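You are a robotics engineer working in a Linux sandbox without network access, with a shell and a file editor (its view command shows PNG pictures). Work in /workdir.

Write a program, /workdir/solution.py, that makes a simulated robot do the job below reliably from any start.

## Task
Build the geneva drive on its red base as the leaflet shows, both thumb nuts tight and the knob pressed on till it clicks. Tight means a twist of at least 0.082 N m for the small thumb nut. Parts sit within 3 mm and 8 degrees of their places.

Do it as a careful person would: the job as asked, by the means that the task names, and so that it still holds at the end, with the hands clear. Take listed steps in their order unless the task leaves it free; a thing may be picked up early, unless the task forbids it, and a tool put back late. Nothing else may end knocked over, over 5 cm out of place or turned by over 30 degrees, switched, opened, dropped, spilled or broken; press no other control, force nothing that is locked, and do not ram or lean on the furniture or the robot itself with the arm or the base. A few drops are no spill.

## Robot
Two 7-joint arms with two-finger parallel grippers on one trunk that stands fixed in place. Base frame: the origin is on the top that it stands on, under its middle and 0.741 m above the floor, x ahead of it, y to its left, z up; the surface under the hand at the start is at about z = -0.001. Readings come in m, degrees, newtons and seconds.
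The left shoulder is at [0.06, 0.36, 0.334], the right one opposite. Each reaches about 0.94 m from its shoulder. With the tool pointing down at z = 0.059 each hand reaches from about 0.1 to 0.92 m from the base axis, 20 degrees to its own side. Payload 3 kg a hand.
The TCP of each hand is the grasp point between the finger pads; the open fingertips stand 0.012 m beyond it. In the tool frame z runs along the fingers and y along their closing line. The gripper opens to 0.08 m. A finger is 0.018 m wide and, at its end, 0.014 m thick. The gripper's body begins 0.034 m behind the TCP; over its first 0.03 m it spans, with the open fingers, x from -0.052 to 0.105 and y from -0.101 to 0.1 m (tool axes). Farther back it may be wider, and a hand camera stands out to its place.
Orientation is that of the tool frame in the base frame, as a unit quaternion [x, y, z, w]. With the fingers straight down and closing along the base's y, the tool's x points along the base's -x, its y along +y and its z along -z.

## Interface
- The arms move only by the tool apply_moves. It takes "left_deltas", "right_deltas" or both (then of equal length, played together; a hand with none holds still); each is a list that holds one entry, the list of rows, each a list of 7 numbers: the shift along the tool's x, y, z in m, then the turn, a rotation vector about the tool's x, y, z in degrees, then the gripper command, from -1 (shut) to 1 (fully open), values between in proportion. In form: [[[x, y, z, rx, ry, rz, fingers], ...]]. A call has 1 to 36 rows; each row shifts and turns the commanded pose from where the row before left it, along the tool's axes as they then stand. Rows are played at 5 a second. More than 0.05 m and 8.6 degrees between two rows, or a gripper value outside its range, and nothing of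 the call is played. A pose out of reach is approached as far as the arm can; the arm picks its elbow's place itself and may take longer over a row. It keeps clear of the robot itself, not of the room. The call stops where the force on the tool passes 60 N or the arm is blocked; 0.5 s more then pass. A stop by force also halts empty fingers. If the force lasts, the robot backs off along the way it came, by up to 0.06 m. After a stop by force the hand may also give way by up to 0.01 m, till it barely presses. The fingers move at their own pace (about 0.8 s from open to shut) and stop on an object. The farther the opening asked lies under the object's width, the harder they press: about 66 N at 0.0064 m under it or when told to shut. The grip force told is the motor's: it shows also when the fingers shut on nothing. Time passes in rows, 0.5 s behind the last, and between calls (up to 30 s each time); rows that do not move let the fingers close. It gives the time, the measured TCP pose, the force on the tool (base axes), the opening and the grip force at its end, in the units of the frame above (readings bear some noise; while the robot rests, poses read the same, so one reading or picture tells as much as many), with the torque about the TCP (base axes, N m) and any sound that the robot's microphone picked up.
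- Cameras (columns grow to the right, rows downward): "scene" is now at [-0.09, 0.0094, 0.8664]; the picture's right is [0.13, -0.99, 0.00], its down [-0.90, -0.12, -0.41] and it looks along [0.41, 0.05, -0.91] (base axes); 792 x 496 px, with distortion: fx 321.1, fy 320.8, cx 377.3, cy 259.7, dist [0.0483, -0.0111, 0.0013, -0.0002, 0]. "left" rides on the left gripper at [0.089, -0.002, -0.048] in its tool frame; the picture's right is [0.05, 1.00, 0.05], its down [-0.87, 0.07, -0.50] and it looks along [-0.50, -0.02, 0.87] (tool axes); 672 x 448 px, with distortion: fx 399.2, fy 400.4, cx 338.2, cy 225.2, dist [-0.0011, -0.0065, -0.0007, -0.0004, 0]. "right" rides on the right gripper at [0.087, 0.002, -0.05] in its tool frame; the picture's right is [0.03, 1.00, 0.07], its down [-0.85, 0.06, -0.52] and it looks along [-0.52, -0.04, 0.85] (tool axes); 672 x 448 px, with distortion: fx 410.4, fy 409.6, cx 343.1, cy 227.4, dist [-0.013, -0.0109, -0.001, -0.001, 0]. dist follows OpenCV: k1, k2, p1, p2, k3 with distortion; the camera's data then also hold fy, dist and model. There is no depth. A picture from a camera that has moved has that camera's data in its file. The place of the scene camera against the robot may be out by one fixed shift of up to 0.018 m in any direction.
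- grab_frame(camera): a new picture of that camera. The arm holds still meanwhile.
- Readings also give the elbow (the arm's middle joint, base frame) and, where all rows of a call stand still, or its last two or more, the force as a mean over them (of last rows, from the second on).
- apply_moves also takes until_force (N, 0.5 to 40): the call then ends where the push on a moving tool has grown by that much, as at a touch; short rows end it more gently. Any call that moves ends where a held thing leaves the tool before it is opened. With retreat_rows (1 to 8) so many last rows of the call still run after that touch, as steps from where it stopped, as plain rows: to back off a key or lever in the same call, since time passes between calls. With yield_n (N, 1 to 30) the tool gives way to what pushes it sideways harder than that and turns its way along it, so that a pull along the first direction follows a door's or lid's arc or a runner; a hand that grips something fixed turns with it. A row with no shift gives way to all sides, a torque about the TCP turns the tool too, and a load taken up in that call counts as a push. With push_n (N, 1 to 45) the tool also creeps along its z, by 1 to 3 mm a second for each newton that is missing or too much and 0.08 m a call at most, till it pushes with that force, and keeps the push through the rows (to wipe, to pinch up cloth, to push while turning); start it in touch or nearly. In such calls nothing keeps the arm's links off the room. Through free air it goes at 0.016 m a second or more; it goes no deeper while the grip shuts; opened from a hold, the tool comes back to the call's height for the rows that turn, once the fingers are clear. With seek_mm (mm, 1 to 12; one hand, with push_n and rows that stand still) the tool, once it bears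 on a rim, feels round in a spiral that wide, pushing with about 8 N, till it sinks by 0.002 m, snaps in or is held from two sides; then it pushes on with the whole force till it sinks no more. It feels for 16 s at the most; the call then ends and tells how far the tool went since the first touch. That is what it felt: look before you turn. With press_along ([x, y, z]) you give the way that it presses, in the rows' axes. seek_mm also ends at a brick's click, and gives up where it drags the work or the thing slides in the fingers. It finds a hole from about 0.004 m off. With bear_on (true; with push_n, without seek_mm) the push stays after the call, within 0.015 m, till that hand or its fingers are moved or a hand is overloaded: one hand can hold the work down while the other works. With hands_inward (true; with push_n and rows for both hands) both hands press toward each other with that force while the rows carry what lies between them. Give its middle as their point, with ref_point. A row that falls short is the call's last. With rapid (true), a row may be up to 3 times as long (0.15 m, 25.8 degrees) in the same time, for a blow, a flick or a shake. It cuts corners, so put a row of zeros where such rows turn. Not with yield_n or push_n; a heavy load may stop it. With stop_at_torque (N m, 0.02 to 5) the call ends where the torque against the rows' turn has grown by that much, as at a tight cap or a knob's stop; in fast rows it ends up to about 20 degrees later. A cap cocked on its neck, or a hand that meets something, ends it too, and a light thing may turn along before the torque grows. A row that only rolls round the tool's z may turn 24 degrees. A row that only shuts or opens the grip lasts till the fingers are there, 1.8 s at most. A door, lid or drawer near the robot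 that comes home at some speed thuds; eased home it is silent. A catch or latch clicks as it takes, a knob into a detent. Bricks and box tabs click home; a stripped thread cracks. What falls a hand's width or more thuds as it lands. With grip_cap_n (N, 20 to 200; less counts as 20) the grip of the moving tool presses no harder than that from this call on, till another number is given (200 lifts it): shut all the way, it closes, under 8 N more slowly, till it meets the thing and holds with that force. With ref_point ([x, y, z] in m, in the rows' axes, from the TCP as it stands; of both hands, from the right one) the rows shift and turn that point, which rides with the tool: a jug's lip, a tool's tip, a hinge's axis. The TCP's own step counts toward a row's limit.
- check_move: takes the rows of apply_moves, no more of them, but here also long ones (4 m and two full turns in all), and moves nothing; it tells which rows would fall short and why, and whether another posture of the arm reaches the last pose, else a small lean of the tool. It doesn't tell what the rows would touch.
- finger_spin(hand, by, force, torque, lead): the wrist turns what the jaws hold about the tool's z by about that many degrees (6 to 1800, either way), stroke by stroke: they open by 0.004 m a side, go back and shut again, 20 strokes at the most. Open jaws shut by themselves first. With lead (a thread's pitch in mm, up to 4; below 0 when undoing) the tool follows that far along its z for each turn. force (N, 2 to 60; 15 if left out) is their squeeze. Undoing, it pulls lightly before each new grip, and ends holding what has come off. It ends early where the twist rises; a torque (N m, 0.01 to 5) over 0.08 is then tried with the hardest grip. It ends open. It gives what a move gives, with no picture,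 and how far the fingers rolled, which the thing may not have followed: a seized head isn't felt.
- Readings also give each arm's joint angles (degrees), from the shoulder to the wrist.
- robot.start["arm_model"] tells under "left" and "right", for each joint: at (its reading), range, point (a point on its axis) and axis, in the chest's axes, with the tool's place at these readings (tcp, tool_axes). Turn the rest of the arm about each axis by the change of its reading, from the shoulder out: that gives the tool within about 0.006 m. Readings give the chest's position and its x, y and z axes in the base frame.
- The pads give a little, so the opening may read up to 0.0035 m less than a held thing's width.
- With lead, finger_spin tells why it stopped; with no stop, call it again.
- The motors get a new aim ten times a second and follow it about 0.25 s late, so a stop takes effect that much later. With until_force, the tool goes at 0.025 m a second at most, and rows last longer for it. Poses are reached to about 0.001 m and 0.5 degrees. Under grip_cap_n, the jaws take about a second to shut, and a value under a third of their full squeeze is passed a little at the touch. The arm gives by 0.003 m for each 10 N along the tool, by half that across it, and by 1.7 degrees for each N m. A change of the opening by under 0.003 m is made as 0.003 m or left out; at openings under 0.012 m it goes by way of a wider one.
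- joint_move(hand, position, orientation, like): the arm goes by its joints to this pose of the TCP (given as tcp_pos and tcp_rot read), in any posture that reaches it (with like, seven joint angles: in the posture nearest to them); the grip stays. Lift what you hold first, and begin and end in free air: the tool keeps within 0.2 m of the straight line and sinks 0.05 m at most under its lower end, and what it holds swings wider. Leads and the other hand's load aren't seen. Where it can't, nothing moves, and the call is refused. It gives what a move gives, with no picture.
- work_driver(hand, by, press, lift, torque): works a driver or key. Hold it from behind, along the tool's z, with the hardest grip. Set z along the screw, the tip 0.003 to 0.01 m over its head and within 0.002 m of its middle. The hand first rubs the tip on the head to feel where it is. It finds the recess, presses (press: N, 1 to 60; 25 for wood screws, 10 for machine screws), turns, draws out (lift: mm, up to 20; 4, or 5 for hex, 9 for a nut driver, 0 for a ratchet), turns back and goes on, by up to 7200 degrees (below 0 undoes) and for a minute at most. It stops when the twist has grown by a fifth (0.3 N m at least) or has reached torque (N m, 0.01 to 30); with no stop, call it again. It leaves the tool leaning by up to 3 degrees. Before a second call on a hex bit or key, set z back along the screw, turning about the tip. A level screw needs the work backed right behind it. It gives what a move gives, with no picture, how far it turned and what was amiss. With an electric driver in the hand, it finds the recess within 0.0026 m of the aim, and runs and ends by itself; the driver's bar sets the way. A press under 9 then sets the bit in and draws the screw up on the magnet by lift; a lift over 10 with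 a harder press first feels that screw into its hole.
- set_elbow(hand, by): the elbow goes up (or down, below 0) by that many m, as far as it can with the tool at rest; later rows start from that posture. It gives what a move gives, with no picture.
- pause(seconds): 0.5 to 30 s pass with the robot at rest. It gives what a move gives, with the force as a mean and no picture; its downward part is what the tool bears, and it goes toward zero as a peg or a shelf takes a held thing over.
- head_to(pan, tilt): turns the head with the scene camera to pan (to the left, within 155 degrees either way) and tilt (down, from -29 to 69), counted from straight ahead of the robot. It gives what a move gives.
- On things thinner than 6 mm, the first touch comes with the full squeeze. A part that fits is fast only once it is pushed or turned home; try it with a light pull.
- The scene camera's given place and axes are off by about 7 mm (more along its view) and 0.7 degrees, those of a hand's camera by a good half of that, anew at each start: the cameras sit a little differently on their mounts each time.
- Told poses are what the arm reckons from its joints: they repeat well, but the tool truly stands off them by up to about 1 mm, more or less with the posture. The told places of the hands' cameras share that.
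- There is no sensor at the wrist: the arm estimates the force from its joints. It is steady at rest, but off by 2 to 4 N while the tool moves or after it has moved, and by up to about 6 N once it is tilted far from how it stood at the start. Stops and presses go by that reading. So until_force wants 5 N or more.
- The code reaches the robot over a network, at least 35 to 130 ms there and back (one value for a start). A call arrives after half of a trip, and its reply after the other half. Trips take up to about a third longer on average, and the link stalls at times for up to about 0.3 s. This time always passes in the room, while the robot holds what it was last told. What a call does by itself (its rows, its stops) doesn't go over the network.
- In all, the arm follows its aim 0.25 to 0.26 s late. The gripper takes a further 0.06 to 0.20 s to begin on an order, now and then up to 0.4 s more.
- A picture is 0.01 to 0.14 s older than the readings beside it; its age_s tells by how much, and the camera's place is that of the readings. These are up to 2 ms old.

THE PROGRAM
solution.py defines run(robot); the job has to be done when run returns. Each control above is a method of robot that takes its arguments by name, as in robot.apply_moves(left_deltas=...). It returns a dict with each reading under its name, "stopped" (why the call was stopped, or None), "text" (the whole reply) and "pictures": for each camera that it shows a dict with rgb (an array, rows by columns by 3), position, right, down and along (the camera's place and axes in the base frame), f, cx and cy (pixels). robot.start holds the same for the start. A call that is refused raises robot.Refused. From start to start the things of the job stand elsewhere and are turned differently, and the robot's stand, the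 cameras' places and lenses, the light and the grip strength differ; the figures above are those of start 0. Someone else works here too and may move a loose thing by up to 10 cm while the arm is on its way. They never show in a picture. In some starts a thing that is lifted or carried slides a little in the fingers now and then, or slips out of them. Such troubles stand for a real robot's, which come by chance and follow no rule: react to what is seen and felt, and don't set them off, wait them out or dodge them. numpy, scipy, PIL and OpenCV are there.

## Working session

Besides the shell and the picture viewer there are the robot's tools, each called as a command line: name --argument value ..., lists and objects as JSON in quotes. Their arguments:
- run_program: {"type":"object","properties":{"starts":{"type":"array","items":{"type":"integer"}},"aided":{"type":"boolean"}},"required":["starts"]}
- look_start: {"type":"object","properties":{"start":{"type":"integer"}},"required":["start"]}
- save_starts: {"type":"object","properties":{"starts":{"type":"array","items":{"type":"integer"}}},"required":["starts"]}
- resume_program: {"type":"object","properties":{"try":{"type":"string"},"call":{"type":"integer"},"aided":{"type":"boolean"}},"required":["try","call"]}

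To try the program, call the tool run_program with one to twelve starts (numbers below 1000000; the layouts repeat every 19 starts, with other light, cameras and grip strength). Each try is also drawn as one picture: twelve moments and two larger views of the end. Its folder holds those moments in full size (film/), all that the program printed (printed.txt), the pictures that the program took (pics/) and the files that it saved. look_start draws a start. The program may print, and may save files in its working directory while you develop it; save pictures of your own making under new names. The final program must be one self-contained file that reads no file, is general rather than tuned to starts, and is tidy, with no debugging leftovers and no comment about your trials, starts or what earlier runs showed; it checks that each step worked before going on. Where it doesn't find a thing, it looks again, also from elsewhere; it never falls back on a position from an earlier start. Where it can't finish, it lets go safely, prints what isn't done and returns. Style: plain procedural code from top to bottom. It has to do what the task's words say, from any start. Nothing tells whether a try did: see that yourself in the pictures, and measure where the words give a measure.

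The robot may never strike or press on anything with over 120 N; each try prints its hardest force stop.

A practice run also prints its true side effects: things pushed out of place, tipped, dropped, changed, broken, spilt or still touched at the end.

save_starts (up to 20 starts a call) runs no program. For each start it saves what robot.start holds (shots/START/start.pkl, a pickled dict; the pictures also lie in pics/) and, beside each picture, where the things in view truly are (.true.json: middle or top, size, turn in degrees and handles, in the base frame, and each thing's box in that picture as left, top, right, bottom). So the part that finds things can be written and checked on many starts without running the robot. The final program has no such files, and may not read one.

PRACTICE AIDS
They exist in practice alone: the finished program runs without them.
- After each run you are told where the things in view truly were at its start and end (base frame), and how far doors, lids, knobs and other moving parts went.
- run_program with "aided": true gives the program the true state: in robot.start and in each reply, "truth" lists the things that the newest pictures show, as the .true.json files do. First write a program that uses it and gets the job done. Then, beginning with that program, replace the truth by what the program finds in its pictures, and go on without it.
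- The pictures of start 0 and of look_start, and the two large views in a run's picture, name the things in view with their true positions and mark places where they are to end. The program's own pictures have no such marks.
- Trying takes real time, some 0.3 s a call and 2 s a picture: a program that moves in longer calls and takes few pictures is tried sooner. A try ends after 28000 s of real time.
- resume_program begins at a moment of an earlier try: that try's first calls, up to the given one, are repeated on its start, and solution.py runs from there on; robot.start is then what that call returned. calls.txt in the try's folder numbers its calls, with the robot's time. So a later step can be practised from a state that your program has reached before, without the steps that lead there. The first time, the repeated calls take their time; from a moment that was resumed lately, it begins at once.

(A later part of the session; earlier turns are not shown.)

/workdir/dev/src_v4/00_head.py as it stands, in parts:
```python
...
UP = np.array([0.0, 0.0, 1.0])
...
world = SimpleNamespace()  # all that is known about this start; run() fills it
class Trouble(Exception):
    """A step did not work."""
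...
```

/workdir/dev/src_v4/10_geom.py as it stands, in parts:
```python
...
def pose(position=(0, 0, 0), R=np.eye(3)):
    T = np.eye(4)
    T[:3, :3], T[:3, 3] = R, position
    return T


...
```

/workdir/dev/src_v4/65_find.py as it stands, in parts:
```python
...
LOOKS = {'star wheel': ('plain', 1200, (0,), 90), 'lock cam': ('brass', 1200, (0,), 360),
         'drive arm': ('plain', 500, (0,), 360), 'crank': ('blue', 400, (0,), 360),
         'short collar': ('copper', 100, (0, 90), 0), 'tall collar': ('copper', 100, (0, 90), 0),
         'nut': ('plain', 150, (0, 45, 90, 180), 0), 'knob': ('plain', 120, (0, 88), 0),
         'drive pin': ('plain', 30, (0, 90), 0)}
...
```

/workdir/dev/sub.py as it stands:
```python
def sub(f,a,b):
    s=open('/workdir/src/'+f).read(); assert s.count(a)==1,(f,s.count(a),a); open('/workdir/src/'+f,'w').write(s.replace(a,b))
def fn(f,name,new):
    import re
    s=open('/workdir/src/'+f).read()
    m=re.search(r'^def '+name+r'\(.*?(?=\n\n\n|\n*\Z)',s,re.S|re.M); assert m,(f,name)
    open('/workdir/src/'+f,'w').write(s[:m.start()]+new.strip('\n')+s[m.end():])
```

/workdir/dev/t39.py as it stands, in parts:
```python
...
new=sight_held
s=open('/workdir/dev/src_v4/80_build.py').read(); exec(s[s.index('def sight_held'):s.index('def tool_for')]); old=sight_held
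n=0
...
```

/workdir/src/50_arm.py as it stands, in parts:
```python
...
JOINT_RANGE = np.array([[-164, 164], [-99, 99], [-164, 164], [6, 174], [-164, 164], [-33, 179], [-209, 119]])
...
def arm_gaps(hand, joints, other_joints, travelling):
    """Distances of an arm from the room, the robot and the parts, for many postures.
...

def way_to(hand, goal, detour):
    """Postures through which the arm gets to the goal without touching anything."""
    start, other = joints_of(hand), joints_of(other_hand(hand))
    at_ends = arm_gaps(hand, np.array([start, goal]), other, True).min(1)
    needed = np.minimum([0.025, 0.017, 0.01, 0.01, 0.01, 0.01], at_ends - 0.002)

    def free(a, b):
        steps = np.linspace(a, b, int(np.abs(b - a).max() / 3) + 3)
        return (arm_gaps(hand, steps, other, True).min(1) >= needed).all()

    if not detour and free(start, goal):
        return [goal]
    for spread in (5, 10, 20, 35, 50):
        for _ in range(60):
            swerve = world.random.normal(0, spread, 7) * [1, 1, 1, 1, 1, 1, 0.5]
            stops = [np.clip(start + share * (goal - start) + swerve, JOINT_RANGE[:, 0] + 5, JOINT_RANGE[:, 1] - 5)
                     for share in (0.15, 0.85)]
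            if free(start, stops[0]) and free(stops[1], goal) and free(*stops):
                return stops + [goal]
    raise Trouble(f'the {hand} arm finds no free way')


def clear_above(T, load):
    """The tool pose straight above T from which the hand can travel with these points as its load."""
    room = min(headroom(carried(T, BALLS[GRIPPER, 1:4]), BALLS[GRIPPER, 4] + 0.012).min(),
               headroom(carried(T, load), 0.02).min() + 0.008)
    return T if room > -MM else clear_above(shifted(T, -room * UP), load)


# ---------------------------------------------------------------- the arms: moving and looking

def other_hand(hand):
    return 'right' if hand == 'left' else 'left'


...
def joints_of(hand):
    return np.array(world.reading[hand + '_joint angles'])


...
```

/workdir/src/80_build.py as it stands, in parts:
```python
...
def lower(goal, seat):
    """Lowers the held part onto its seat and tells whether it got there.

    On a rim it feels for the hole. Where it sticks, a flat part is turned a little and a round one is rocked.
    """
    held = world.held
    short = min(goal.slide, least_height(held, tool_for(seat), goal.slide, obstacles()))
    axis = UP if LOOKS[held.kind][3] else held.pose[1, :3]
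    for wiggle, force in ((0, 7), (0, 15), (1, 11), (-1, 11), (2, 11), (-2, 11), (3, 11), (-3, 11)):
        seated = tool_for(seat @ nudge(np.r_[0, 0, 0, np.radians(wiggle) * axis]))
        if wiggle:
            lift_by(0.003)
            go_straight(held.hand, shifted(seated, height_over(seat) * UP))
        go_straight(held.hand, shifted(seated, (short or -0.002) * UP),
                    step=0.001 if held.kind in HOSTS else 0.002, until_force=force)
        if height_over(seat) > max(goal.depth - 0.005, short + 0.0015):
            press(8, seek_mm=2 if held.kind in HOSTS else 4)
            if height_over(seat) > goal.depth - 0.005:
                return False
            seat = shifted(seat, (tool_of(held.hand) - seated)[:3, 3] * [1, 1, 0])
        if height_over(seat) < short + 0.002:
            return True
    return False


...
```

```bash
cd /workdir && python3 - <<'E'
exec(open('dev/sub.py').read())
fn('50_arm.py','way_to','''
def way_to(hand, goal, detour):
    """Postures through which the arm gets to the goal without touching anything.

    A detour is found by growing random ways from both ends till two of them join.
    """
    start, other = joints_of(hand), joints_of(other_hand(hand))
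    at_ends = arm_gaps(hand, np.array([start, goal]), other, True).min(1)
    needed = np.minimum([0.025, 0.017, 0.01, 0.01, 0.01, 0.01], at_ends - 0.002)

    def free(a, b):
        steps = np.linspace(a, b, int(np.abs(b - a).max() / 3) + 3)
        return (arm_gaps(hand, steps, other, True).min(1) >= needed).all()

    def grown(ways, toward, swerve):
        way = ways[world.random.integers(len(ways))]
        stop = np.clip(way[-1] + 0.15 * (toward - way[-1]) + swerve, JOINT_RANGE[:, 0] + 5, JOINT_RANGE[:, 1] - 5)
        if not free(way[-1], stop):
            return way
        if len(way) < 3:
            ways.append(way + [stop])
        return way + [stop]

    if not detour and free(start, goal):
        return [goal]
    from_start, from_goal = [[start]], [[goal]]
    for spread in np.linspace(5, 50, 500):
        swerve = world.random.normal(0, spread, 7) * [1, 1, 1, 1, 1, 1, 0.5]
        out, back = grown(from_start, goal, swerve), grown(from_goal, start, swerve)
        if len(out + back) > 2 and free(out[-1], back[-1]):
            return out[1:] + back[::-1]
    raise Trouble(f'the {hand} arm finds no free way')
''')
sub('80_build.py','''    axis = UP if LOOKS[held.kind][3] else held.pose[1, :3]
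''','''    axis = {0: held.pose[1, :3], 90: UP, 360: 2 * UP}[LOOKS[held.kind][3]]
''')
E
dev/mk.sh rec
```

```text
2090 solution.py
```

run_program --starts '[117,118,120,121,122,123,124,125,157,127]'

```text
start 117: the program ran to its end; ended at 1034 s after 455 calls; force stops 0; side effects: none; picture: runs/032_start117/film.png
truly, at the start (base frame, m): model base middle [0.33, -0.011, 0.035], turned -173.0 degrees; short collar middle [0.38, 0.4, 0.014], turned 34.0 degrees; tall collar middle [0.338, 0.406, 0.019], turned -1.0 degrees; drive arm middle [0.249, 0.321, 0.028], turned -175.0 degrees; drive pin middle [0.386, 0.197, 0.009], turned 164.0 degrees; lock cam middle [0.248, 0.2, 0.018], turned -157.0 degrees; star wheel middle [0.267, -0.133, 0.017], turned -173.0 degrees; blue crank middle [0.257, -0.297, 0.018], turned 89.0 degrees; small thumb nut middle [0.448, -0.297, 0.008], turned -162.0 degrees; small thumb nut middle [0.365, -0.249, 0.017], turned -103.0 degrees; crank knob middle [0.273, -0.205, 0.017], turned 149.0 degrees; geneva drive leaflet middle [0.595, -0.014, 0.129], turned -88.0 degrees; star board middle [0.327, -0.241, 0.002], turned -93.0 degrees
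truly, at the end (base frame, m): model base middle [0.33, -0.01, 0.035], turned -173.0 degrees; tall collar middle [0.297, -0.014, 0.021], turned -90.0 degrees; drive arm middle [0.365, -0.019, 0.042], turned -83.0 degrees; drive pin middle [0.37, -0.053, 0.036], turned 126.0 degrees; lock cam middle [0.363, -0.001, 0.043], turned -83.0 degrees; star wheel middle [0.297, -0.014, 0.043], turned -173.0 degrees; blue crank middle [0.361, 0.014, 0.063], turned -82.0 degrees; small thumb nut middle [0.297, -0.014, 0.061], turned 156.0 degrees; small thumb nut middle [0.364, -0.006, 0.072], turned -41.0 degrees; crank knob middle [0.358, 0.036, 0.077], turned 37.0 degrees
The geneva drive is built.

start 118: the program ran to its end; ended at 1045 s after 424 calls; force stops 0; side effects: none; picture: runs/032_start118/film.png
truly, at the start (base frame, m): model base middle [0.286, 0.069, 0.03], turned -134.0 degrees; short collar middle [0.181, 0.298, 0.011], turned 12.0 degrees; tall collar middle [0.175, 0.231, 0.004], turned -102.0 degrees; drive arm middle [0.32, 0.245, 0.024], turned 129.0 degrees; drive pin middle [0.264, 0.192, 0.005], turned 91.0 degrees; lock cam middle [0.252, 0.413, 0.014], turned 50.0 degrees; star wheel middle [0.296, -0.166, 0.014], turned 125.0 degrees; blue crank middle [0.482, -0.169, 0.014], turned 91.0 degrees; small thumb nut middle [0.289, -0.264, 0.004], turned -152.0 degrees; small thumb nut middle [0.442, -0.257, 0.013], turned 170.0 degrees; crank knob middle [0.389, -0.262, 0.014], turned 21.0 degrees; geneva drive leaflet middle [0.534, 0.204, 0.126], turned -76.0 degrees; star board middle [0.4, -0.223, -0.001], turned -79.0 degrees; cam board middle [0.284, 0.314, -0.001], turned -77.0 degrees
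truly, at the end (base frame, m): model base middle [0.286, 0.07, 0.03], turned -134.0 degrees; tall collar middle [0.264, 0.047, 0.018], turned -121.0 degrees; drive arm middle [0.318, 0.085, 0.037], turned -43.0 degrees; drive pin middle [0.342, 0.062, 0.032], turned 34.0 degrees; lock cam middle [0.305, 0.097, 0.038], turned -44.0 degrees; star wheel middle [0.264, 0.047, 0.038], turned 136.0 degrees; blue crank middle [0.294, 0.106, 0.058], turned -42.0 degrees; small thumb nut middle [0.264, 0.047, 0.056], turned -135.0 degrees; small thumb nut middle [0.309, 0.094, 0.067], turned -93.0 degrees; crank knob middle [0.278, 0.121, 0.072], turned 119.0 degrees
The geneva drive is built.

start 120: the program ran to its end; ended at 1058 s after 489 calls; force stops 0; side effects: none; picture: runs/032_start120/film.png
truly, at the start (base frame, m): model base middle [0.339, 0.085, 0.036], turned 8.0 degrees; short collar middle [0.328, -0.261, 0.014], turned 45.0 degrees; tall collar middle [0.29, 0.329, 0.02], turned 158.0 degrees; drive arm middle [0.421, 0.282, 0.029], turned 130.0 degrees; lock cam middle [0.327, 0.39, 0.019], turned 130.0 degrees; star wheel middle [0.425, -0.331, 0.018], turned 32.0 degrees; blue crank middle [0.39, -0.197, 0.018], turned -33.0 degrees; small thumb nut middle [0.411, 0.207, 0.017], turned 30.0 degrees; small thumb nut middle [0.206, -0.371, 0.017], turned -29.0 degrees; crank knob middle [0.416, -0.236, 0.018], turned 96.0 degrees; geneva drive leaflet middle [0.577, 0.047, 0.129], turned -87.0 degrees; star board middle [0.32, -0.285, 0.002], turned -96.0 degrees
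truly, at the end (base frame, m): model base middle [0.338, 0.086, 0.036], turned 8.0 degrees; tall collar middle [0.372, 0.09, 0.022], turned 116.0 degrees; drive arm middle [0.302, 0.094, 0.043], turned 99.0 degrees; drive pin middle [0.296, 0.129, 0.037], turned -102.0 degrees; lock cam middle [0.304, 0.075, 0.044], turned 99.0 degrees; star wheel middle [0.372, 0.091, 0.044], turned 98.0 degrees; blue crank middle [0.306, 0.061, 0.065], turned 98.0 degrees; small thumb nut middle [0.304, 0.081, 0.075], turned 55.0 degrees; small thumb nut middle [0.372, 0.091, 0.063], turned 123.0 degrees; crank knob middle [0.31, 0.038, 0.08], turned 31.0 degrees
the crank slipped out of the fingers
the crank is no longer where it was
the knob slipped out of the fingers
The geneva drive is built.

start 121: the program ran to its end; ended at 996 s after 436 calls; force stops 0; side effects: none; picture: runs/032_start121/film.png
truly, at the start (base frame, m): model base middle [0.313, 0.089, 0.036], turned 81.0 degrees; short collar middle [0.293, 0.45, 0.009], turned -1.0 degrees; tall collar middle [0.225, 0.319, 0.009], turned 150.0 degrees; drive arm middle [0.286, 0.259, 0.029], turned -136.0 degrees; lock cam middle [0.454, 0.382, 0.02], turned 27.0 degrees; star wheel middle [0.231, -0.203, 0.019], turned -62.0 degrees; blue crank middle [0.415, -0.156, 0.019], turned 111.0 degrees; small thumb nut middle [0.431, -0.289, 0.018], turned 109.0 degrees; small thumb nut middle [0.313, -0.26, 0.018], turned -106.0 degrees; crank knob middle [0.214, -0.316, 0.006], turned 60.0 degrees; geneva drive leaflet middle [0.59, 0.013, 0.13], turned -85.0 degrees; star board middle [0.345, -0.239, 0.004], turned -67.0 degrees; cam board middle [0.353, 0.339, 0.004], turned -89.0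 degrees
truly, at the end (base frame, m): model base middle [0.313, 0.09, 0.036], turned 81.0 degrees; drive arm middle [0.296, 0.059, 0.043], turned 170.0 degrees; drive pin middle [0.262, 0.065, 0.038], turned 111.0 degrees; lock cam middle [0.314, 0.056, 0.044], turned 170.0 degrees; star wheel middle [0.318, 0.123, 0.044], turned -8.0 degrees; blue crank middle [0.328, 0.053, 0.064], turned 170.0 degrees; small thumb nut middle [0.308, 0.057, 0.074], turned 15.0 degrees; small thumb nut middle [0.319, 0.123, 0.063], turned 180.0 degrees; crank knob middle [0.35, 0.049, 0.078], turned -46.0 degrees
the tall collar slipped out of the fingers
The geneva drive is built.

start 122: the program ran to its end; ended at 1090 s after 525 calls; force stops 0; side effects: none; picture: runs/032_start122/film.png
truly, at the start (base frame, m): model base middle [0.281, -0.081, 0.033], turned 24.0 degrees; short collar middle [0.252, 0.209, 0.014], turned 48.0 degrees; tall collar middle [0.224, 0.316, 0.008], turned 10.0 degrees; drive arm middle [0.327, 0.105, 0.015], turned 170.0 degrees; drive pin middle [0.366, 0.335, 0.008], turned -16.0 degrees; lock cam middle [0.38, 0.204, 0.018], turned 37.0 degrees; star wheel middle [0.27, -0.236, 0.017], turned -131.0 degrees; blue crank middle [0.4, -0.279, 0.017], turned 141.0 degrees; small thumb nut middle [0.345, -0.408, 0.016], turned -137.0 degrees; small thumb nut middle [0.404, -0.403, 0.016], turned 13.0 degrees; crank knob middle [0.37, -0.213, 0.005], turned -171.0 degrees; geneva drive leaflet middle [0.607, -0.071, 0.129], turned -84.0 degrees; cam board middle [0.304, 0.22, 0.002], turned -84.0 degrees; star board middle [0.369, -0.321, 0.002], turned -89.0 degrees
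truly, at the end (base frame, m): model base middle [0.281, -0.082, 0.033], turned 24.0 degrees; tall collar middle [0.31, -0.069, 0.021], turned 96.0 degrees; drive arm middle [0.248, -0.083, 0.04], turned 111.0 degrees; drive pin middle [0.236, -0.053, 0.034], turned -81.0 degrees; lock cam middle [0.254, -0.099, 0.04], turned 111.0 degrees; star wheel middle [0.31, -0.069, 0.04], turned -156.0 degrees; blue crank middle [0.259, -0.112, 0.06], turned 112.0 degrees; small thumb nut middle [0.252, -0.094, 0.069], turned -44.0 degrees; small thumb nut middle [0.31, -0.069, 0.058], turned 167.0 degrees; crank knob middle [0.267, -0.131, 0.073], turned -7.0 degrees
the knob slipped out of the fingers
The geneva drive is built.

start 123: the program ran to its end; ended at 963 s after 390 calls; force stops 0; side effects: none; picture: runs/032_start123/film.png
truly, at the start (base frame, m): model base middle [0.288, -0.009, 0.04], turned -180.0 degrees; short collar middle [0.388, 0.308, 0.017], turned 62.0 degrees; tall collar middle [0.227, 0.301, 0.023], turned 145.0 degrees; drive arm middle [0.317, 0.16, 0.032], turned 112.0 degrees; drive pin middle [0.262, 0.138, 0.024], turned 121.0 degrees; lock cam middle [0.393, 0.232, 0.023], turned -94.0 degrees; star wheel middle [0.288, -0.285, 0.022], turned 80.0 degrees; blue crank middle [0.357, -0.356, 0.022], turned 82.0 degrees; small thumb nut middle [0.466, -0.209, 0.02], turned 173.0 degrees; small thumb nut middle [0.385, -0.223, 0.02], turned 171.0 degrees; crank knob middle [0.502, -0.253, 0.007], turned 25.0 degrees; geneva drive leaflet middle [0.605, 0.04, 0.131], turned -82.0 degrees; star board middle [0.378, -0.318, 0.005], turned -79.0 degrees; cam board middle [0.31, 0.236, 0.005], turned -83.0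 degrees
truly, at the end (base frame, m): model base middle [0.288, -0.009, 0.04], turned -180.0 degrees; drive arm middle [0.325, -0.023, 0.047], turned -88.0 degrees; drive pin middle [0.326, -0.061, 0.041], turned 86.0 degrees; lock cam middle [0.324, -0.003, 0.048], turned -89.0 degrees; star wheel middle [0.251, -0.009, 0.048], turned 90.0 degrees; blue crank middle [0.323, 0.012, 0.071], turned -87.0 degrees; small thumb nut middle [0.251, -0.009, 0.069], turned 131.0 degrees; small thumb nut middle [0.324, -0.009, 0.081], turned 177.0 degrees; crank knob middle [0.322, 0.037, 0.086], turned -15.0 degrees
The geneva drive is built.

start 124: the program ran to its end; ended at 1017 s after 460 calls; force stops 1, the hardest at 60 N; side effects: none; picture: runs/032_start124/film.png
truly, at the start (base frame, m): model base middle [0.245, -0.003, 0.033], turned 173.0 degrees; short collar middle [0.374, 0.224, 0.013], turned -85.0 degrees; tall collar middle [0.209, 0.229, 0.019], turned -80.0 degrees; drive arm middle [0.234, 0.415, 0.022], turned -59.0 degrees; drive pin middle [0.272, 0.166, 0.008], turned -156.0 degrees; lock cam middle [0.318, 0.294, 0.018], turned 66.0 degrees; star wheel middle [0.223, -0.17, 0.017], turned -20.0 degrees; blue crank middle [0.191, -0.285, 0.012], turned -108.0 degrees; small thumb nut middle [0.388, -0.155, 0.016], turned 58.0 degrees; small thumb nut middle [0.332, -0.295, 0.016], turned 72.0 degrees; crank knob middle [0.254, -0.275, 0.016], turned -163.0 degrees; geneva drive leaflet middle [0.563, 0.009, 0.128], turned -89.0 degrees; star board middle [0.309, -0.245, 0.002], turned -88.0 degrees; cam board middle [0.312, 0.296, 0.002], turned -90.0 degrees
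truly, at the end (base frame, m): model base middle [0.244, 0.0, 0.033], turned 162.0 degrees; drive arm middle [0.271, -0.023, 0.04], turned -108.0 degrees; drive pin middle [0.261, -0.055, 0.035], turned 171.0 degrees; lock cam middle [0.277, -0.005, 0.041], turned -108.0 degrees; star wheel middle [0.213, 0.01, 0.041], turned -108.0 degrees; blue crank middle [0.281, 0.008, 0.061], turned -108.0 degrees; small thumb nut middle [0.213, 0.01, 0.06], turned -7.0 degrees; small thumb nut middle [0.275, -0.01, 0.07], turned -148.0 degrees; crank knob middle [0.288, 0.029, 0.075], turned 93.0 degrees
joint_move was refused: it found no way there; nothing moved
joint_move was refused: it found no way there; nothing moved
The geneva drive is built.

start 125: the program ran to its end; ended at 1012 s after 461 calls; force stops 0; side effects: none; picture: runs/032_start125/film.png
truly, at the start (base frame, m): model base middle [0.24, 0.114, 0.035], turned 169.0 degrees; short collar middle [0.441, 0.394, 0.014], turned 154.0 degrees; tall collar middle [0.295, -0.188, 0.019], turned 107.0 degrees; drive arm middle [0.433, 0.449, 0.028], turned 169.0 degrees; drive pin middle [0.243, 0.346, 0.008], turned 153.0 degrees; lock cam middle [0.328, -0.114, 0.019], turned -153.0 degrees; star wheel middle [0.305, 0.434, 0.018], turned -158.0 degrees; blue crank middle [0.4, 0.317, 0.018], turned 159.0 degrees; small thumb nut middle [0.151, -0.242, 0.016], turned 55.0 degrees; small thumb nut middle [0.224, -0.051, 0.016], turned 125.0 degrees; crank knob middle [0.26, -0.076, 0.017], turned 68.0 degrees; geneva drive leaflet middle [0.545, 0.036, 0.128], turned -110.0 degrees; star board middle [0.362, 0.366, 0.001], turned -89.0 degrees; cam board middle [0.222,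 -0.146, 0.001], turned -91.0 degrees
truly, at the end (base frame, m): model base middle [0.239, 0.114, 0.035], turned 169.0 degrees; tall collar middle [0.205, 0.121, 0.021], turned -155.0 degrees; drive arm middle [0.271, 0.094, 0.042], turned -101.0 degrees; drive pin middle [0.263, 0.059, 0.037], turned 86.0 degrees; lock cam middle [0.274, 0.113, 0.043], turned -101.0 degrees; star wheel middle [0.205, 0.12, 0.044], turned 169.0 degrees; blue crank middle [0.278, 0.128, 0.065], turned -102.0 degrees; small thumb nut middle [0.273, 0.107, 0.075], turned -165.0 degrees; small thumb nut middle [0.205, 0.121, 0.063], turned 141.0 degrees; crank knob middle [0.283, 0.15, 0.08], turned 53.0 degrees
The geneva drive is built.

start 157: the program ran to its end; ended at 960 s after 410 calls; force stops 0; side effects: none; picture: runs/032_start157/film.png
truly, at the start (base frame, m): model base middle [0.247, -0.02, 0.041], turned 30.0 degrees; short collar middle [0.212, 0.187, 0.018], turned -39.0 degrees; tall collar middle [0.397, -0.192, 0.024], turned -142.0 degrees; drive arm middle [0.373, -0.298, 0.033], turned 59.0 degrees; drive pin middle [0.415, -0.417, 0.025], turned -137.0 degrees; lock cam middle [0.504, -0.304, 0.024], turned -13.0 degrees; star wheel middle [0.085, 0.179, 0.022], turned 61.0 degrees; blue crank middle [0.208, 0.269, 0.022], turned -145.0 degrees; small thumb nut middle [0.155, 0.116, 0.021], turned -63.0 degrees; small thumb nut middle [0.362, -0.232, 0.021], turned -44.0 degrees; crank knob middle [0.389, -0.434, 0.022], turned 46.0 degrees; geneva drive leaflet middle [0.477, 0.165, 0.131], turned -59.0 degrees; cam board middle [0.437, -0.29, 0.005], turned -59.0 degrees
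truly, at the end (base frame, m): model base middle [0.247, -0.02, 0.041], turned 30.0 degrees; tall collar middle [0.278, -0.001, 0.026], turned -127.0 degrees; drive arm middle [0.208, -0.026, 0.048], turned 119.0 degrees; drive pin middle [0.19, 0.007, 0.042], turned 131.0 degrees; lock cam middle [0.218, -0.043, 0.049], turned 120.0 degrees; star wheel middle [0.278, -0.001, 0.049], turned 120.0 degrees; blue crank middle [0.226, -0.057, 0.071], turned 120.0 degrees; small thumb nut middle [0.215, -0.038, 0.082], turned -25.0 degrees; small thumb nut middle [0.278, -0.001, 0.07], turned 101.0 degrees; crank knob middle [0.238, -0.078, 0.087], turned -49.0 degrees
The geneva drive is built.

start 127: the program ran to its end; ended at 881 s after 383 calls; force stops 0; side effects: none; picture: runs/032_start127/film.png
truly, at the start (base frame, m): model base middle [0.297, -0.087, 0.041], turned -146.0 degrees; short collar middle [0.297, -0.358, 0.019], turned -106.0 degrees; tall collar middle [0.233, 0.292, 0.024], turned 41.0 degrees; drive arm middle [0.327, 0.117, 0.034], turned 51.0 degrees; drive pin middle [0.358, 0.339, 0.013], turned -42.0 degrees; lock cam middle [0.333, 0.264, 0.024], turned 51.0 degrees; star wheel middle [0.257, -0.275, 0.023], turned 138.0 degrees; blue crank middle [0.344, -0.312, 0.023], turned -166.0 degrees; small thumb nut middle [0.257, 0.156, 0.021], turned 96.0 degrees; small thumb nut middle [0.412, -0.2, 0.021], turned -102.0 degrees; crank knob middle [0.428, -0.288, 0.022], turned 32.0 degrees; geneva drive leaflet middle [0.609, -0.017, 0.132], turned -90.0 degrees; star board middle [0.339, -0.291, 0.006], turned -76.0 degrees; cam board middle [0.328, 0.212, 0.006], turned -86.0 degrees
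truly, at the end (base frame, m): model base middle [0.297, -0.086, 0.041], turned -145.0 degrees; tall collar middle [0.267, -0.107, 0.027], turned 123.0 degrees; drive arm middle [0.335, -0.077, 0.049], turned -56.0 degrees; drive pin middle [0.356, -0.109, 0.043], turned -62.0 degrees; lock cam middle [0.324, -0.061, 0.05], turned -56.0 degrees; star wheel middle [0.267, -0.107, 0.05], turned 125.0 degrees; blue crank middle [0.315, -0.048, 0.072], turned -55.0 degrees; small thumb nut middle [0.267, -0.108, 0.071], turned -66.0 degrees; small thumb nut middle [0.328, -0.065, 0.083], turned 126.0 degrees; crank knob middle [0.301, -0.027, 0.088], turned 107.0 degrees
The geneva drive is built.
```

```bash
cd /workdir && ls && ls runs | tail -30 && wc -l src/*.py && cat runs/032_start124/printed.txt | head -50 && grep -n -i "stop\|refus" runs/032_start124/debug.txt | head -60
```

```text
dev
pics
runs
shots
solution.py
src
start0
028_start102
028_start104
028_start105
028_start106
028_start90
028_start92
028_start96
028_start99
029_start105
030_start106
031_start107
031_start108
031_start109
031_start110
031_start111
031_start112
031_start113
031_start114
031_start115
031_start116
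032_start117
032_start118
032_start120
032_start121
032_start122
032_start123
032_start124
032_start125
032_start127
032_start157
   25 src/00_head.py
  122 src/10_geom.py
  149 src/20_shapes.py
  125 src/30_fit.py
   85 src/40_room.py
  361 src/50_arm.py
  110 src/60_calib.py
   61 src/62_model.py
  302 src/65_find.py
  241 src/70_grip.py
  261 src/80_build.py
  115 src/85_run.py
 1957 total
joint_move was refused: it found no way there; nothing moved
joint_move was refused: it found no way there; nothing moved
The geneva drive is built.
31:[111 t178 v30] REFUSED left [32.6, 1.4, -17.1, 144.0, -120.7, -14.7, -38.9] [49.5, 7.7, 11.8, 124.6, -76.9, 26.4, -44.7] [-18.2, -55.0, -0.9, 135.0, -0.8, 100.1, -63.8] [[114.65 183.48 263.04 120.47 225.98]]
32:[111 t178 v30] PRINT joint_move was refused: it found no way there; nothing moved
33:[113 t180 v30] REFUSED left [38.7, 2.8, -15.4, 139.8, -108.7, -9.3, -33.2] [50.0, 12.4, -9.3, 130.0, -64.1, 8.7, -41.3] [-18.1, -55.0, -0.9, 135.0, -0.8, 100.1, -63.8] [[ 55.79 271.28 247.65 269.91 175.71]]
34:[113 t180 v30] PRINT joint_move was refused: it found no way there; nothing moved
36:[120 t191 v31]     apply_moves {'until_force': 7} [ 314.5 -193.6   39.1] F [1.5, 3.0, 2.2] stopped in row 9 (left hand): the force on the tool changed by as much as was asked; the c  
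77:[221 t346 v50]     apply_moves {'until_force': 7} [212.2   1.2  54.8] F [0.6, 2.1, 1.3] stopped in row 18 (left hand): the force on the tool changed by as much as was asked; the   
85:[241 t376 v54]     apply_moves {} [ 194.8 -261.4   31.4] F [1.6, -0.1, -0.5] stopped in row 1 (left hand): the force on the tool passed its limit at 60 N (the readings  
89:[250 t391 v55]     apply_moves {'until_force': 7} [415.6 375.7  34.9] F [-0.5, 0.2, 3.4] stopped in row 9 (left hand): the force on the tool changed by as much as was asked; the c  
97:[269 t425 v59]     apply_moves {'until_force': 7} [277.3  -8.3  66.6] F [-0.5, 1.6, 1.5] stopped in row 13 (left hand): the force on the tool changed by as much as was asked; the   
109:[292 t457 v64]     apply_moves {'until_force': 6} [276.7  -7.7  87.4] F [1.5, 2.0, 1.2] stopped in row 6 (left hand): the force on the tool changed by as much as was asked; the c  
135:[341 t692 v69]     apply_moves {'until_force': 6} [211.5   3.4  75.3] F [1.2, -0.5, 1.0] stopped in row 8 (left hand): the force on the tool changed by as much as was asked; the c  
192:[459 t1016 v84] END cpu 52.414497287 MB 294 ['stops so far: 1, the hardest at 60 N']
```

```bash
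cd /workdir && cat src/00_head.py src/10_geom.py src/20_shapes.py
```

```text
"""Builds the geneva drive on its red base, in the order of the leaflet.

Lengths are in metres and angles in degrees unless a name says otherwise.
A pose is a 4 x 4 matrix in the base frame.
"""
from types import SimpleNamespace

import cv2
import numpy as np
from scipy import ndimage
from scipy.spatial.transform import Rotation

HANDS = ('left', 'right')
UP = np.array([0.0, 0.0, 1.0])
MM = 0.001

world = SimpleNamespace()  # all that is known about this start; run() fills it


class Trouble(Exception):
    """A step did not work."""


class Slipped(Trouble):
    """The part that was held has left the fingers."""
# ---------------------------------------------------------------- poses and pictures

def turn(axis, degrees):
    """Rotation matrix (or a stack of them) about the x, y or z axis (0, 1, 2)."""
    angle = np.radians(np.asarray(degrees, float))
    c, s = np.cos(angle), np.sin(angle)
    i, j = (axis + 1) % 3, (axis + 2) % 3
    R = np.zeros(angle.shape + (3, 3))
    R[..., axis, axis] = 1
    R[..., i, i], R[..., i, j], R[..., j, i], R[..., j, j] = c, -s, s, c
    return R


def pose(position=(0, 0, 0), R=np.eye(3)):
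    T = np.eye(4)
    T[:3, :3], T[:3, 3] = R, position
    return T


def spin(degrees):
    return pose(R=turn(2, degrees))


def inverse(T):
    return pose(-T[:3, 3] @ T[:3, :3], T[:3, :3].T)


def shifted(T, by):
    return pose(by) @ T


def carried(T, points):
    return np.asarray(points) @ T[:3, :3].T + T[:3, 3]


def nudge(step):
    """Pose from a shift and a rotation vector in radians."""
    return pose(step[:3], cv2.Rodrigues(np.asarray(step[3:6], float))[0])


def rotation_vector(R):
    return Rotation.from_matrix(R).as_rotvec()


def length(v):
    return np.sqrt((np.asarray(v) ** 2).sum(-1))


def unit(v):
    return np.asarray(v) / np.maximum(length(v), 1e-12)[..., None]


def angle_between(a, b):
    return np.degrees(np.arccos(np.clip(unit(a) @ unit(b), -1, 1)))


def heading(v):
    return np.degrees(np.arctan2(v[1], v[0]))


def wrapped(degrees, period=360):
    return (degrees + period / 2) % period - period / 2


def make_view(picture):
    """A picture with its camera pose and its colours as logarithms, so that light cancels out."""
    U, _, V = np.linalg.svd(np.stack([picture[axis] for axis in ('right', 'down', 'along')], 1))
    told = pose(picture['position'], U @ V)
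    rgb = picture['rgb'].astype(np.float32)
    return SimpleNamespace(
        told=told, pose=told, others=[], rgb=rgb, tone=np.log(cv2.GaussianBlur(rgb, (0, 0), 0.7) + 6),
        K=np.array([[picture['f'], 0, picture['cx']],
                    [0, picture.get('fy', picture['f']), picture['cy']], [0, 0, 1]]),
        dist=np.array(picture.get('dist', np.zeros(5)), float))


def project(view, points):
    """Pixels of points in the base frame."""
    q = (points - view.pose[:3, 3]) @ view.pose[:3, :3]
    depth = np.maximum(q[..., 2], 0.55 * np.hypot(q[..., 0], q[..., 1]) + 1e-9)
    x, y = q[..., 0] / depth, q[..., 1] / depth
    k1, k2, p1, p2, k3 = view.dist
    r = x * x + y * y
    stretch = 1 + r * (k1 + r * (k2 + r * k3))
    u = x * stretch + 2 * p1 * x * y + p2 * (r + 2 * x * x)
    v = y * stretch + 2 * p2 * x * y + p1 * (r + 2 * y * y)
    return np.stack([u * view.K[0, 0] + view.K[0, 2], v * view.K[1, 1] + view.K[1, 2]], -1)


def on_level(view, pixels, z):
    """Where the rays through these pixels meet the height z."""
    flat = cv2.undistortPoints(np.array(pixels, float).reshape(-1, 1, 2), view.K, view.dist)[:, 0]
    rays = np.c_[flat, np.ones(len(flat))] @ view.pose[:3, :3].T
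    return view.pose[:3, 3] + rays * ((z - view.pose[2, 3]) / np.minimum(rays[:, 2:], -0.01))


def in_picture(view, pixels, border=2):
    height, width = view.rgb.shape[:2]
    return ((pixels > border) & (pixels < [width - 1 - border, height - 1 - border])).all(-1)


def sample(image, pixels):
    """Values of an image at a 2-D array of pixels."""
    return cv2.remap(image, pixels.astype(np.float32), None, cv2.INTER_LINEAR,
                     borderMode=cv2.BORDER_REPLICATE)


def hue_of(tone):
    """Red over green and green over blue."""
    return tone[..., :2] - tone[..., 1:]


def level_grid(xs, ys, z):
    x, y = np.meshgrid(xs, ys, indexing='ij')
    return np.stack([x, y, np.full(x.shape, z)], -1)


def patches(mask, least):
    """The connected parts of a mask with at least so many cells, the largest first."""
    labels, _ = ndimage.label(mask)
    sizes = np.bincount(labels.ravel())[1:]
    return [labels == i + 1 for i in np.argsort(-sizes) if sizes[i] >= least]
# ---------------------------------------------------------------- shapes of the things
# Drawings are in millimetres at the nominal size; the true size is measured at each start.

POST_X, TALL_POST, SHORT_POST = 34, 77.7, 66.7


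def arc(x, y, radius, start=0, end=360):
    angles = np.radians(np.linspace(start, end, int(abs(end - start) / 7.5) + 2))
    points = np.c_[x + radius * np.cos(angles), y + radius * np.sin(angles)]
    return points[:-1] if end - start == 360 else points


def band_round(*circles):
    """Outline of a band stretched round circles, each (x, y, radius)."""
    return cv2.convexHull(np.float32(np.concatenate([arc(*circle) for circle in circles])))[:, 0].astype(float)


def plate(outline, low, high):
    """A solid as a stack of rings of corner points."""
    return np.array([np.c_[outline, np.full(len(outline), z)] for z in (low, high)])


def turned(x, y, *profile):
    """A round solid from (radius, height) pairs, from the bottom up."""
    return np.array([plate(arc(x, y, radius), z, z)[0] for radius, z in profile])


def edges_of(rings, spacing, hollow):
    """Rows of point, direction, the two faces' normals and sharpness along a solid's edges."""
    onward = np.roll(rings, -1, 1)
    sides = unit(np.cross(onward[:-1] - rings[:-1], rings[1:] - rings[:-1])) * (-1 if hollow else 1)
    faces = np.concatenate([0 * sides[:1] - UP, sides, 0 * sides[:1] + UP])
    round_about, upward = (rings, onward, faces[:-1], faces[1:]), (rings[:-1], rings[1:], np.roll(sides, 1, 1), sides)
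    rows = []
    for group in [round_about] if hollow else [round_about, upward]:
        start, end, one, other = (array.reshape(-1, 3) for array in group)
        reach = np.cumsum(length(end - start))
        marks = np.arange(spacing / 2, reach[-1], spacing)
        i = np.searchsorted(reach, marks)
        direction = unit(end - start)[i]
        rows.append(np.c_[end[i] - direction * (reach[i] - marks)[:, None], direction, one[i], other[i],
                          (one[i] * other[i]).sum(1) < 0.75])
    return np.concatenate(rows)


def thinned(points, spacing):
    return points[np.unique(np.rint(points / spacing) @ [1e6, 1e3, 1], return_index=True)[1]]


def make_shape(solids, holes, scale, spacing=1.5):
    """Edges, points on the skin and in the core, and a map of the lowest and highest z of solids with holes."""
    edges = np.concatenate([edges_of(rings, spacing, False) for rings in solids]
                           + [edges_of(rings, spacing, True) for rings in holes])
    corners = np.concatenate([rings.reshape(-1, 3) for rings in solids])
    cell, origin = 0.5, corners.min(0)[:2] - 2
    size = np.ceil((corners.max(0)[:2] + 2 - origin) / cell).astype(int)
    low, high = np.full(size, np.inf), np.full(size, -np.inf)

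    def within(ring):
        outline = np.int32(np.round((ring[:, :2] - origin)[:, ::-1] / cell * 16))
        return cv2.fillPoly(np.zeros(size, np.uint8), [outline], 1, shift=4) > 0

    for ring in (ring for rings in solids for ring in rings):
        cells = within(ring)
        low[cells], high[cells] = np.minimum(low[cells], ring[0, 2]), np.maximum(high[cells], ring[0, 2])
    for rings in holes:
        cells = within(rings[0])
        high[cells & (high <= rings[-1, 0, 2])] = rings[0, 0, 2]
        low[cells & (low >= rings[0, 0, 2])] = rings[-1, 0, 2]
    cells = np.argwhere(ndimage.binary_erosion(high > low, iterations=2)[::2, ::2]) * 2
    bottoms, tops = (np.c_[cells * cell + origin, z[cells[:, 0], cells[:, 1]]] for z in (low, high))
    k, middle = scale * MM, (corners.min(0) + corners.max(0)) / 2
    return SimpleNamespace(
        skin=thinned(np.concatenate([edges[:, :3], tops]), 2 * spacing) * k,
        core=thinned(np.linspace(bottoms + UP, tops - UP, 9).reshape(-1, 3), 2.5 * spacing) * k,
        points=edges[:, :3] * k, directions=edges[:, 3:6], faces=edges[:, 6:12].reshape(-1, 2, 3),
        sharp=edges[:, 12] > 0, spacing=spacing * k, corners=corners * k, low=low * k, high=high * k,
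        origin=origin * k, cell=cell * k, middle=middle * k, radius=length(corners - middle).max() * k)


def inside(shape, points):
    cells = np.clip(np.rint((points[..., :2] - shape.origin) / shape.cell).astype(int), 0, np.array(shape.low.shape) - 1)
    cells = cells[..., 0], cells[..., 1]
    return (points[..., 2] > shape.low[cells]) & (points[..., 2] < shape.high[cells])


def hidden_by(shape, points, eye):
    """Which points (in the shape's frame) the shape hides from an eye."""
    steps = np.cumsum(np.linspace(0.5, 3.5, 36))[:, None] * MM
    return inside(shape, points[:, None] + unit(eye - points)[:, None] * steps).any(1)


def seen_edges(shape, T, view, every=1):
    """Indices of the edge points that show as lines in a view."""
    eye = carried(inverse(T), view.pose[:3, 3])
    facing = np.einsum('nij,nj->ni', shape.faces, eye - shape.points) > 0
    index = np.flatnonzero((facing[:, 0] != facing[:, 1]) | (facing[:, 0] & shape.sharp))[::every]
    lift = unit((shape.faces[index] * (0.6 + 0.4 * facing[index, :, None])).sum(1)) * 0.9 * MM
    return index[~hidden_by(shape, shape.points[index] + lift, eye)]


def bore(x, radius, low, high):
    return plate(arc(x, 0, radius), low, high)


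def peg(x, radius, low, high):
    return turned(x, 0, (radius, low), (radius, high - 0.9), (radius - 0.9, high))


def rounded_plate(half_length, half_width, radius, thickness):
    return plate(band_round(*[(x * (half_length - radius), y * (half_width - radius), radius)
                              for x in (-1, 1) for y in (-1, 1)]), 0, thickness)


def bite(radius, cut):
    """The arc that a circle round the other post cuts out of a disc, and the half angle that it takes."""
    apart = 2 * POST_X
    taken, swept = (np.degrees(np.arccos((a * a + apart ** 2 - b * b) / (2 * a * apart)))
                    for a, b in ((radius, cut), (cut, radius)))
    return arc(apart, 0, cut, 180 + swept, 180 - swept), taken


def make_shapes(scale):
    hollow, taken = bite(37.1, 49.5)
    cam = np.concatenate([hollow[1:-1], arc(0, 0, 37.1, taken, 360 - taken)])
    slot = np.concatenate([[[48, -5.3]], arc(19.7, 0, 5.3, 270, 90), [[48, 5.3]]]) @ turn(2, 45)[:2, :2].T
    quarter = np.concatenate([bite(48.3, 37.6)[0], slot])
    star = np.concatenate([quarter @ turn(2, angle)[:2, :2].T for angle in (0, 90, 180, 270)])
    posts = [turned(x, 0, (5, 14), (5, top - 11), (3.9, top - 8.6), (3.9, top - 2.5), (3, top))
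             for x, top in ((-POST_X, TALL_POST), (POST_X, SHORT_POST))]
    label = plate(np.array([[28, -55], [88, -55], [88, -43], [28, -43]]), 14, 14.5)
    drawings = {
        'base': ([rounded_plate(100, 60, 12, 14), *posts, label], []),
        'posts': ([*posts, label], []),
        'board': ([rounded_plate(110, 100, 8, 12)], []),
        'short collar': ([bore(0, 11.9, 0, 12)], [bore(0, 5.2, 0, 12)]),
        'tall collar': ([bore(0, 10.9, 0, 23)], [bore(0, 5.2, 0, 23)]),
        'drive arm': ([plate(band_round((0, 0, 13), (48, 0, 8), (-22, 0, 8)), 0, 10), peg(-22, 3, 10, 40)],
                      [bore(0, 5.2, 0, 10), bore(48, 5.1, 1, 10)]),
        'drive pin': ([turned(0, 0, (3.9, 0), (5, 1.1), (5, 24), (3.9, 25.1))], []),
        'lock cam': ([plate(cam, 0, 10), bore(0, 13, 10, 21.8)], [bore(0, 5.2, 0, 21.8), bore(-22, 3.2, 0, 10)]),
        'star wheel': ([plate(star, 0, 8), bore(0, 11.9, 8, 19.8)], [bore(0, 5.2, 0, 19.8)]),
        'crank': ([plate(band_round((0, 0, 12), (-42, 0, 9.5)), 0, 10), peg(-42, 3, 10, 20)],
                  [bore(0, 5.2, 0, 10), bore(-22, 3.2, 0, 10)]),
        'nut': ([bore(0, 8.7, 0, 5.1), bore(0, 12.75, 5.1, 16)], [bore(0, 4.4, 0, 16)]),
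        'knob': ([bore(0, 8.6, 0, 10.3), turned(0, 0, (8, 10.3), (9, 16), (9.1, 26), (7.4, 28.8), (3, 30.4))],
                 [bore(0, 3.5, 0, 10)])}
    return {kind: make_shape(*drawing, scale, 2.5 if kind in ('base', 'board') else 1.2)
            for kind, drawing in drawings.items()}
```

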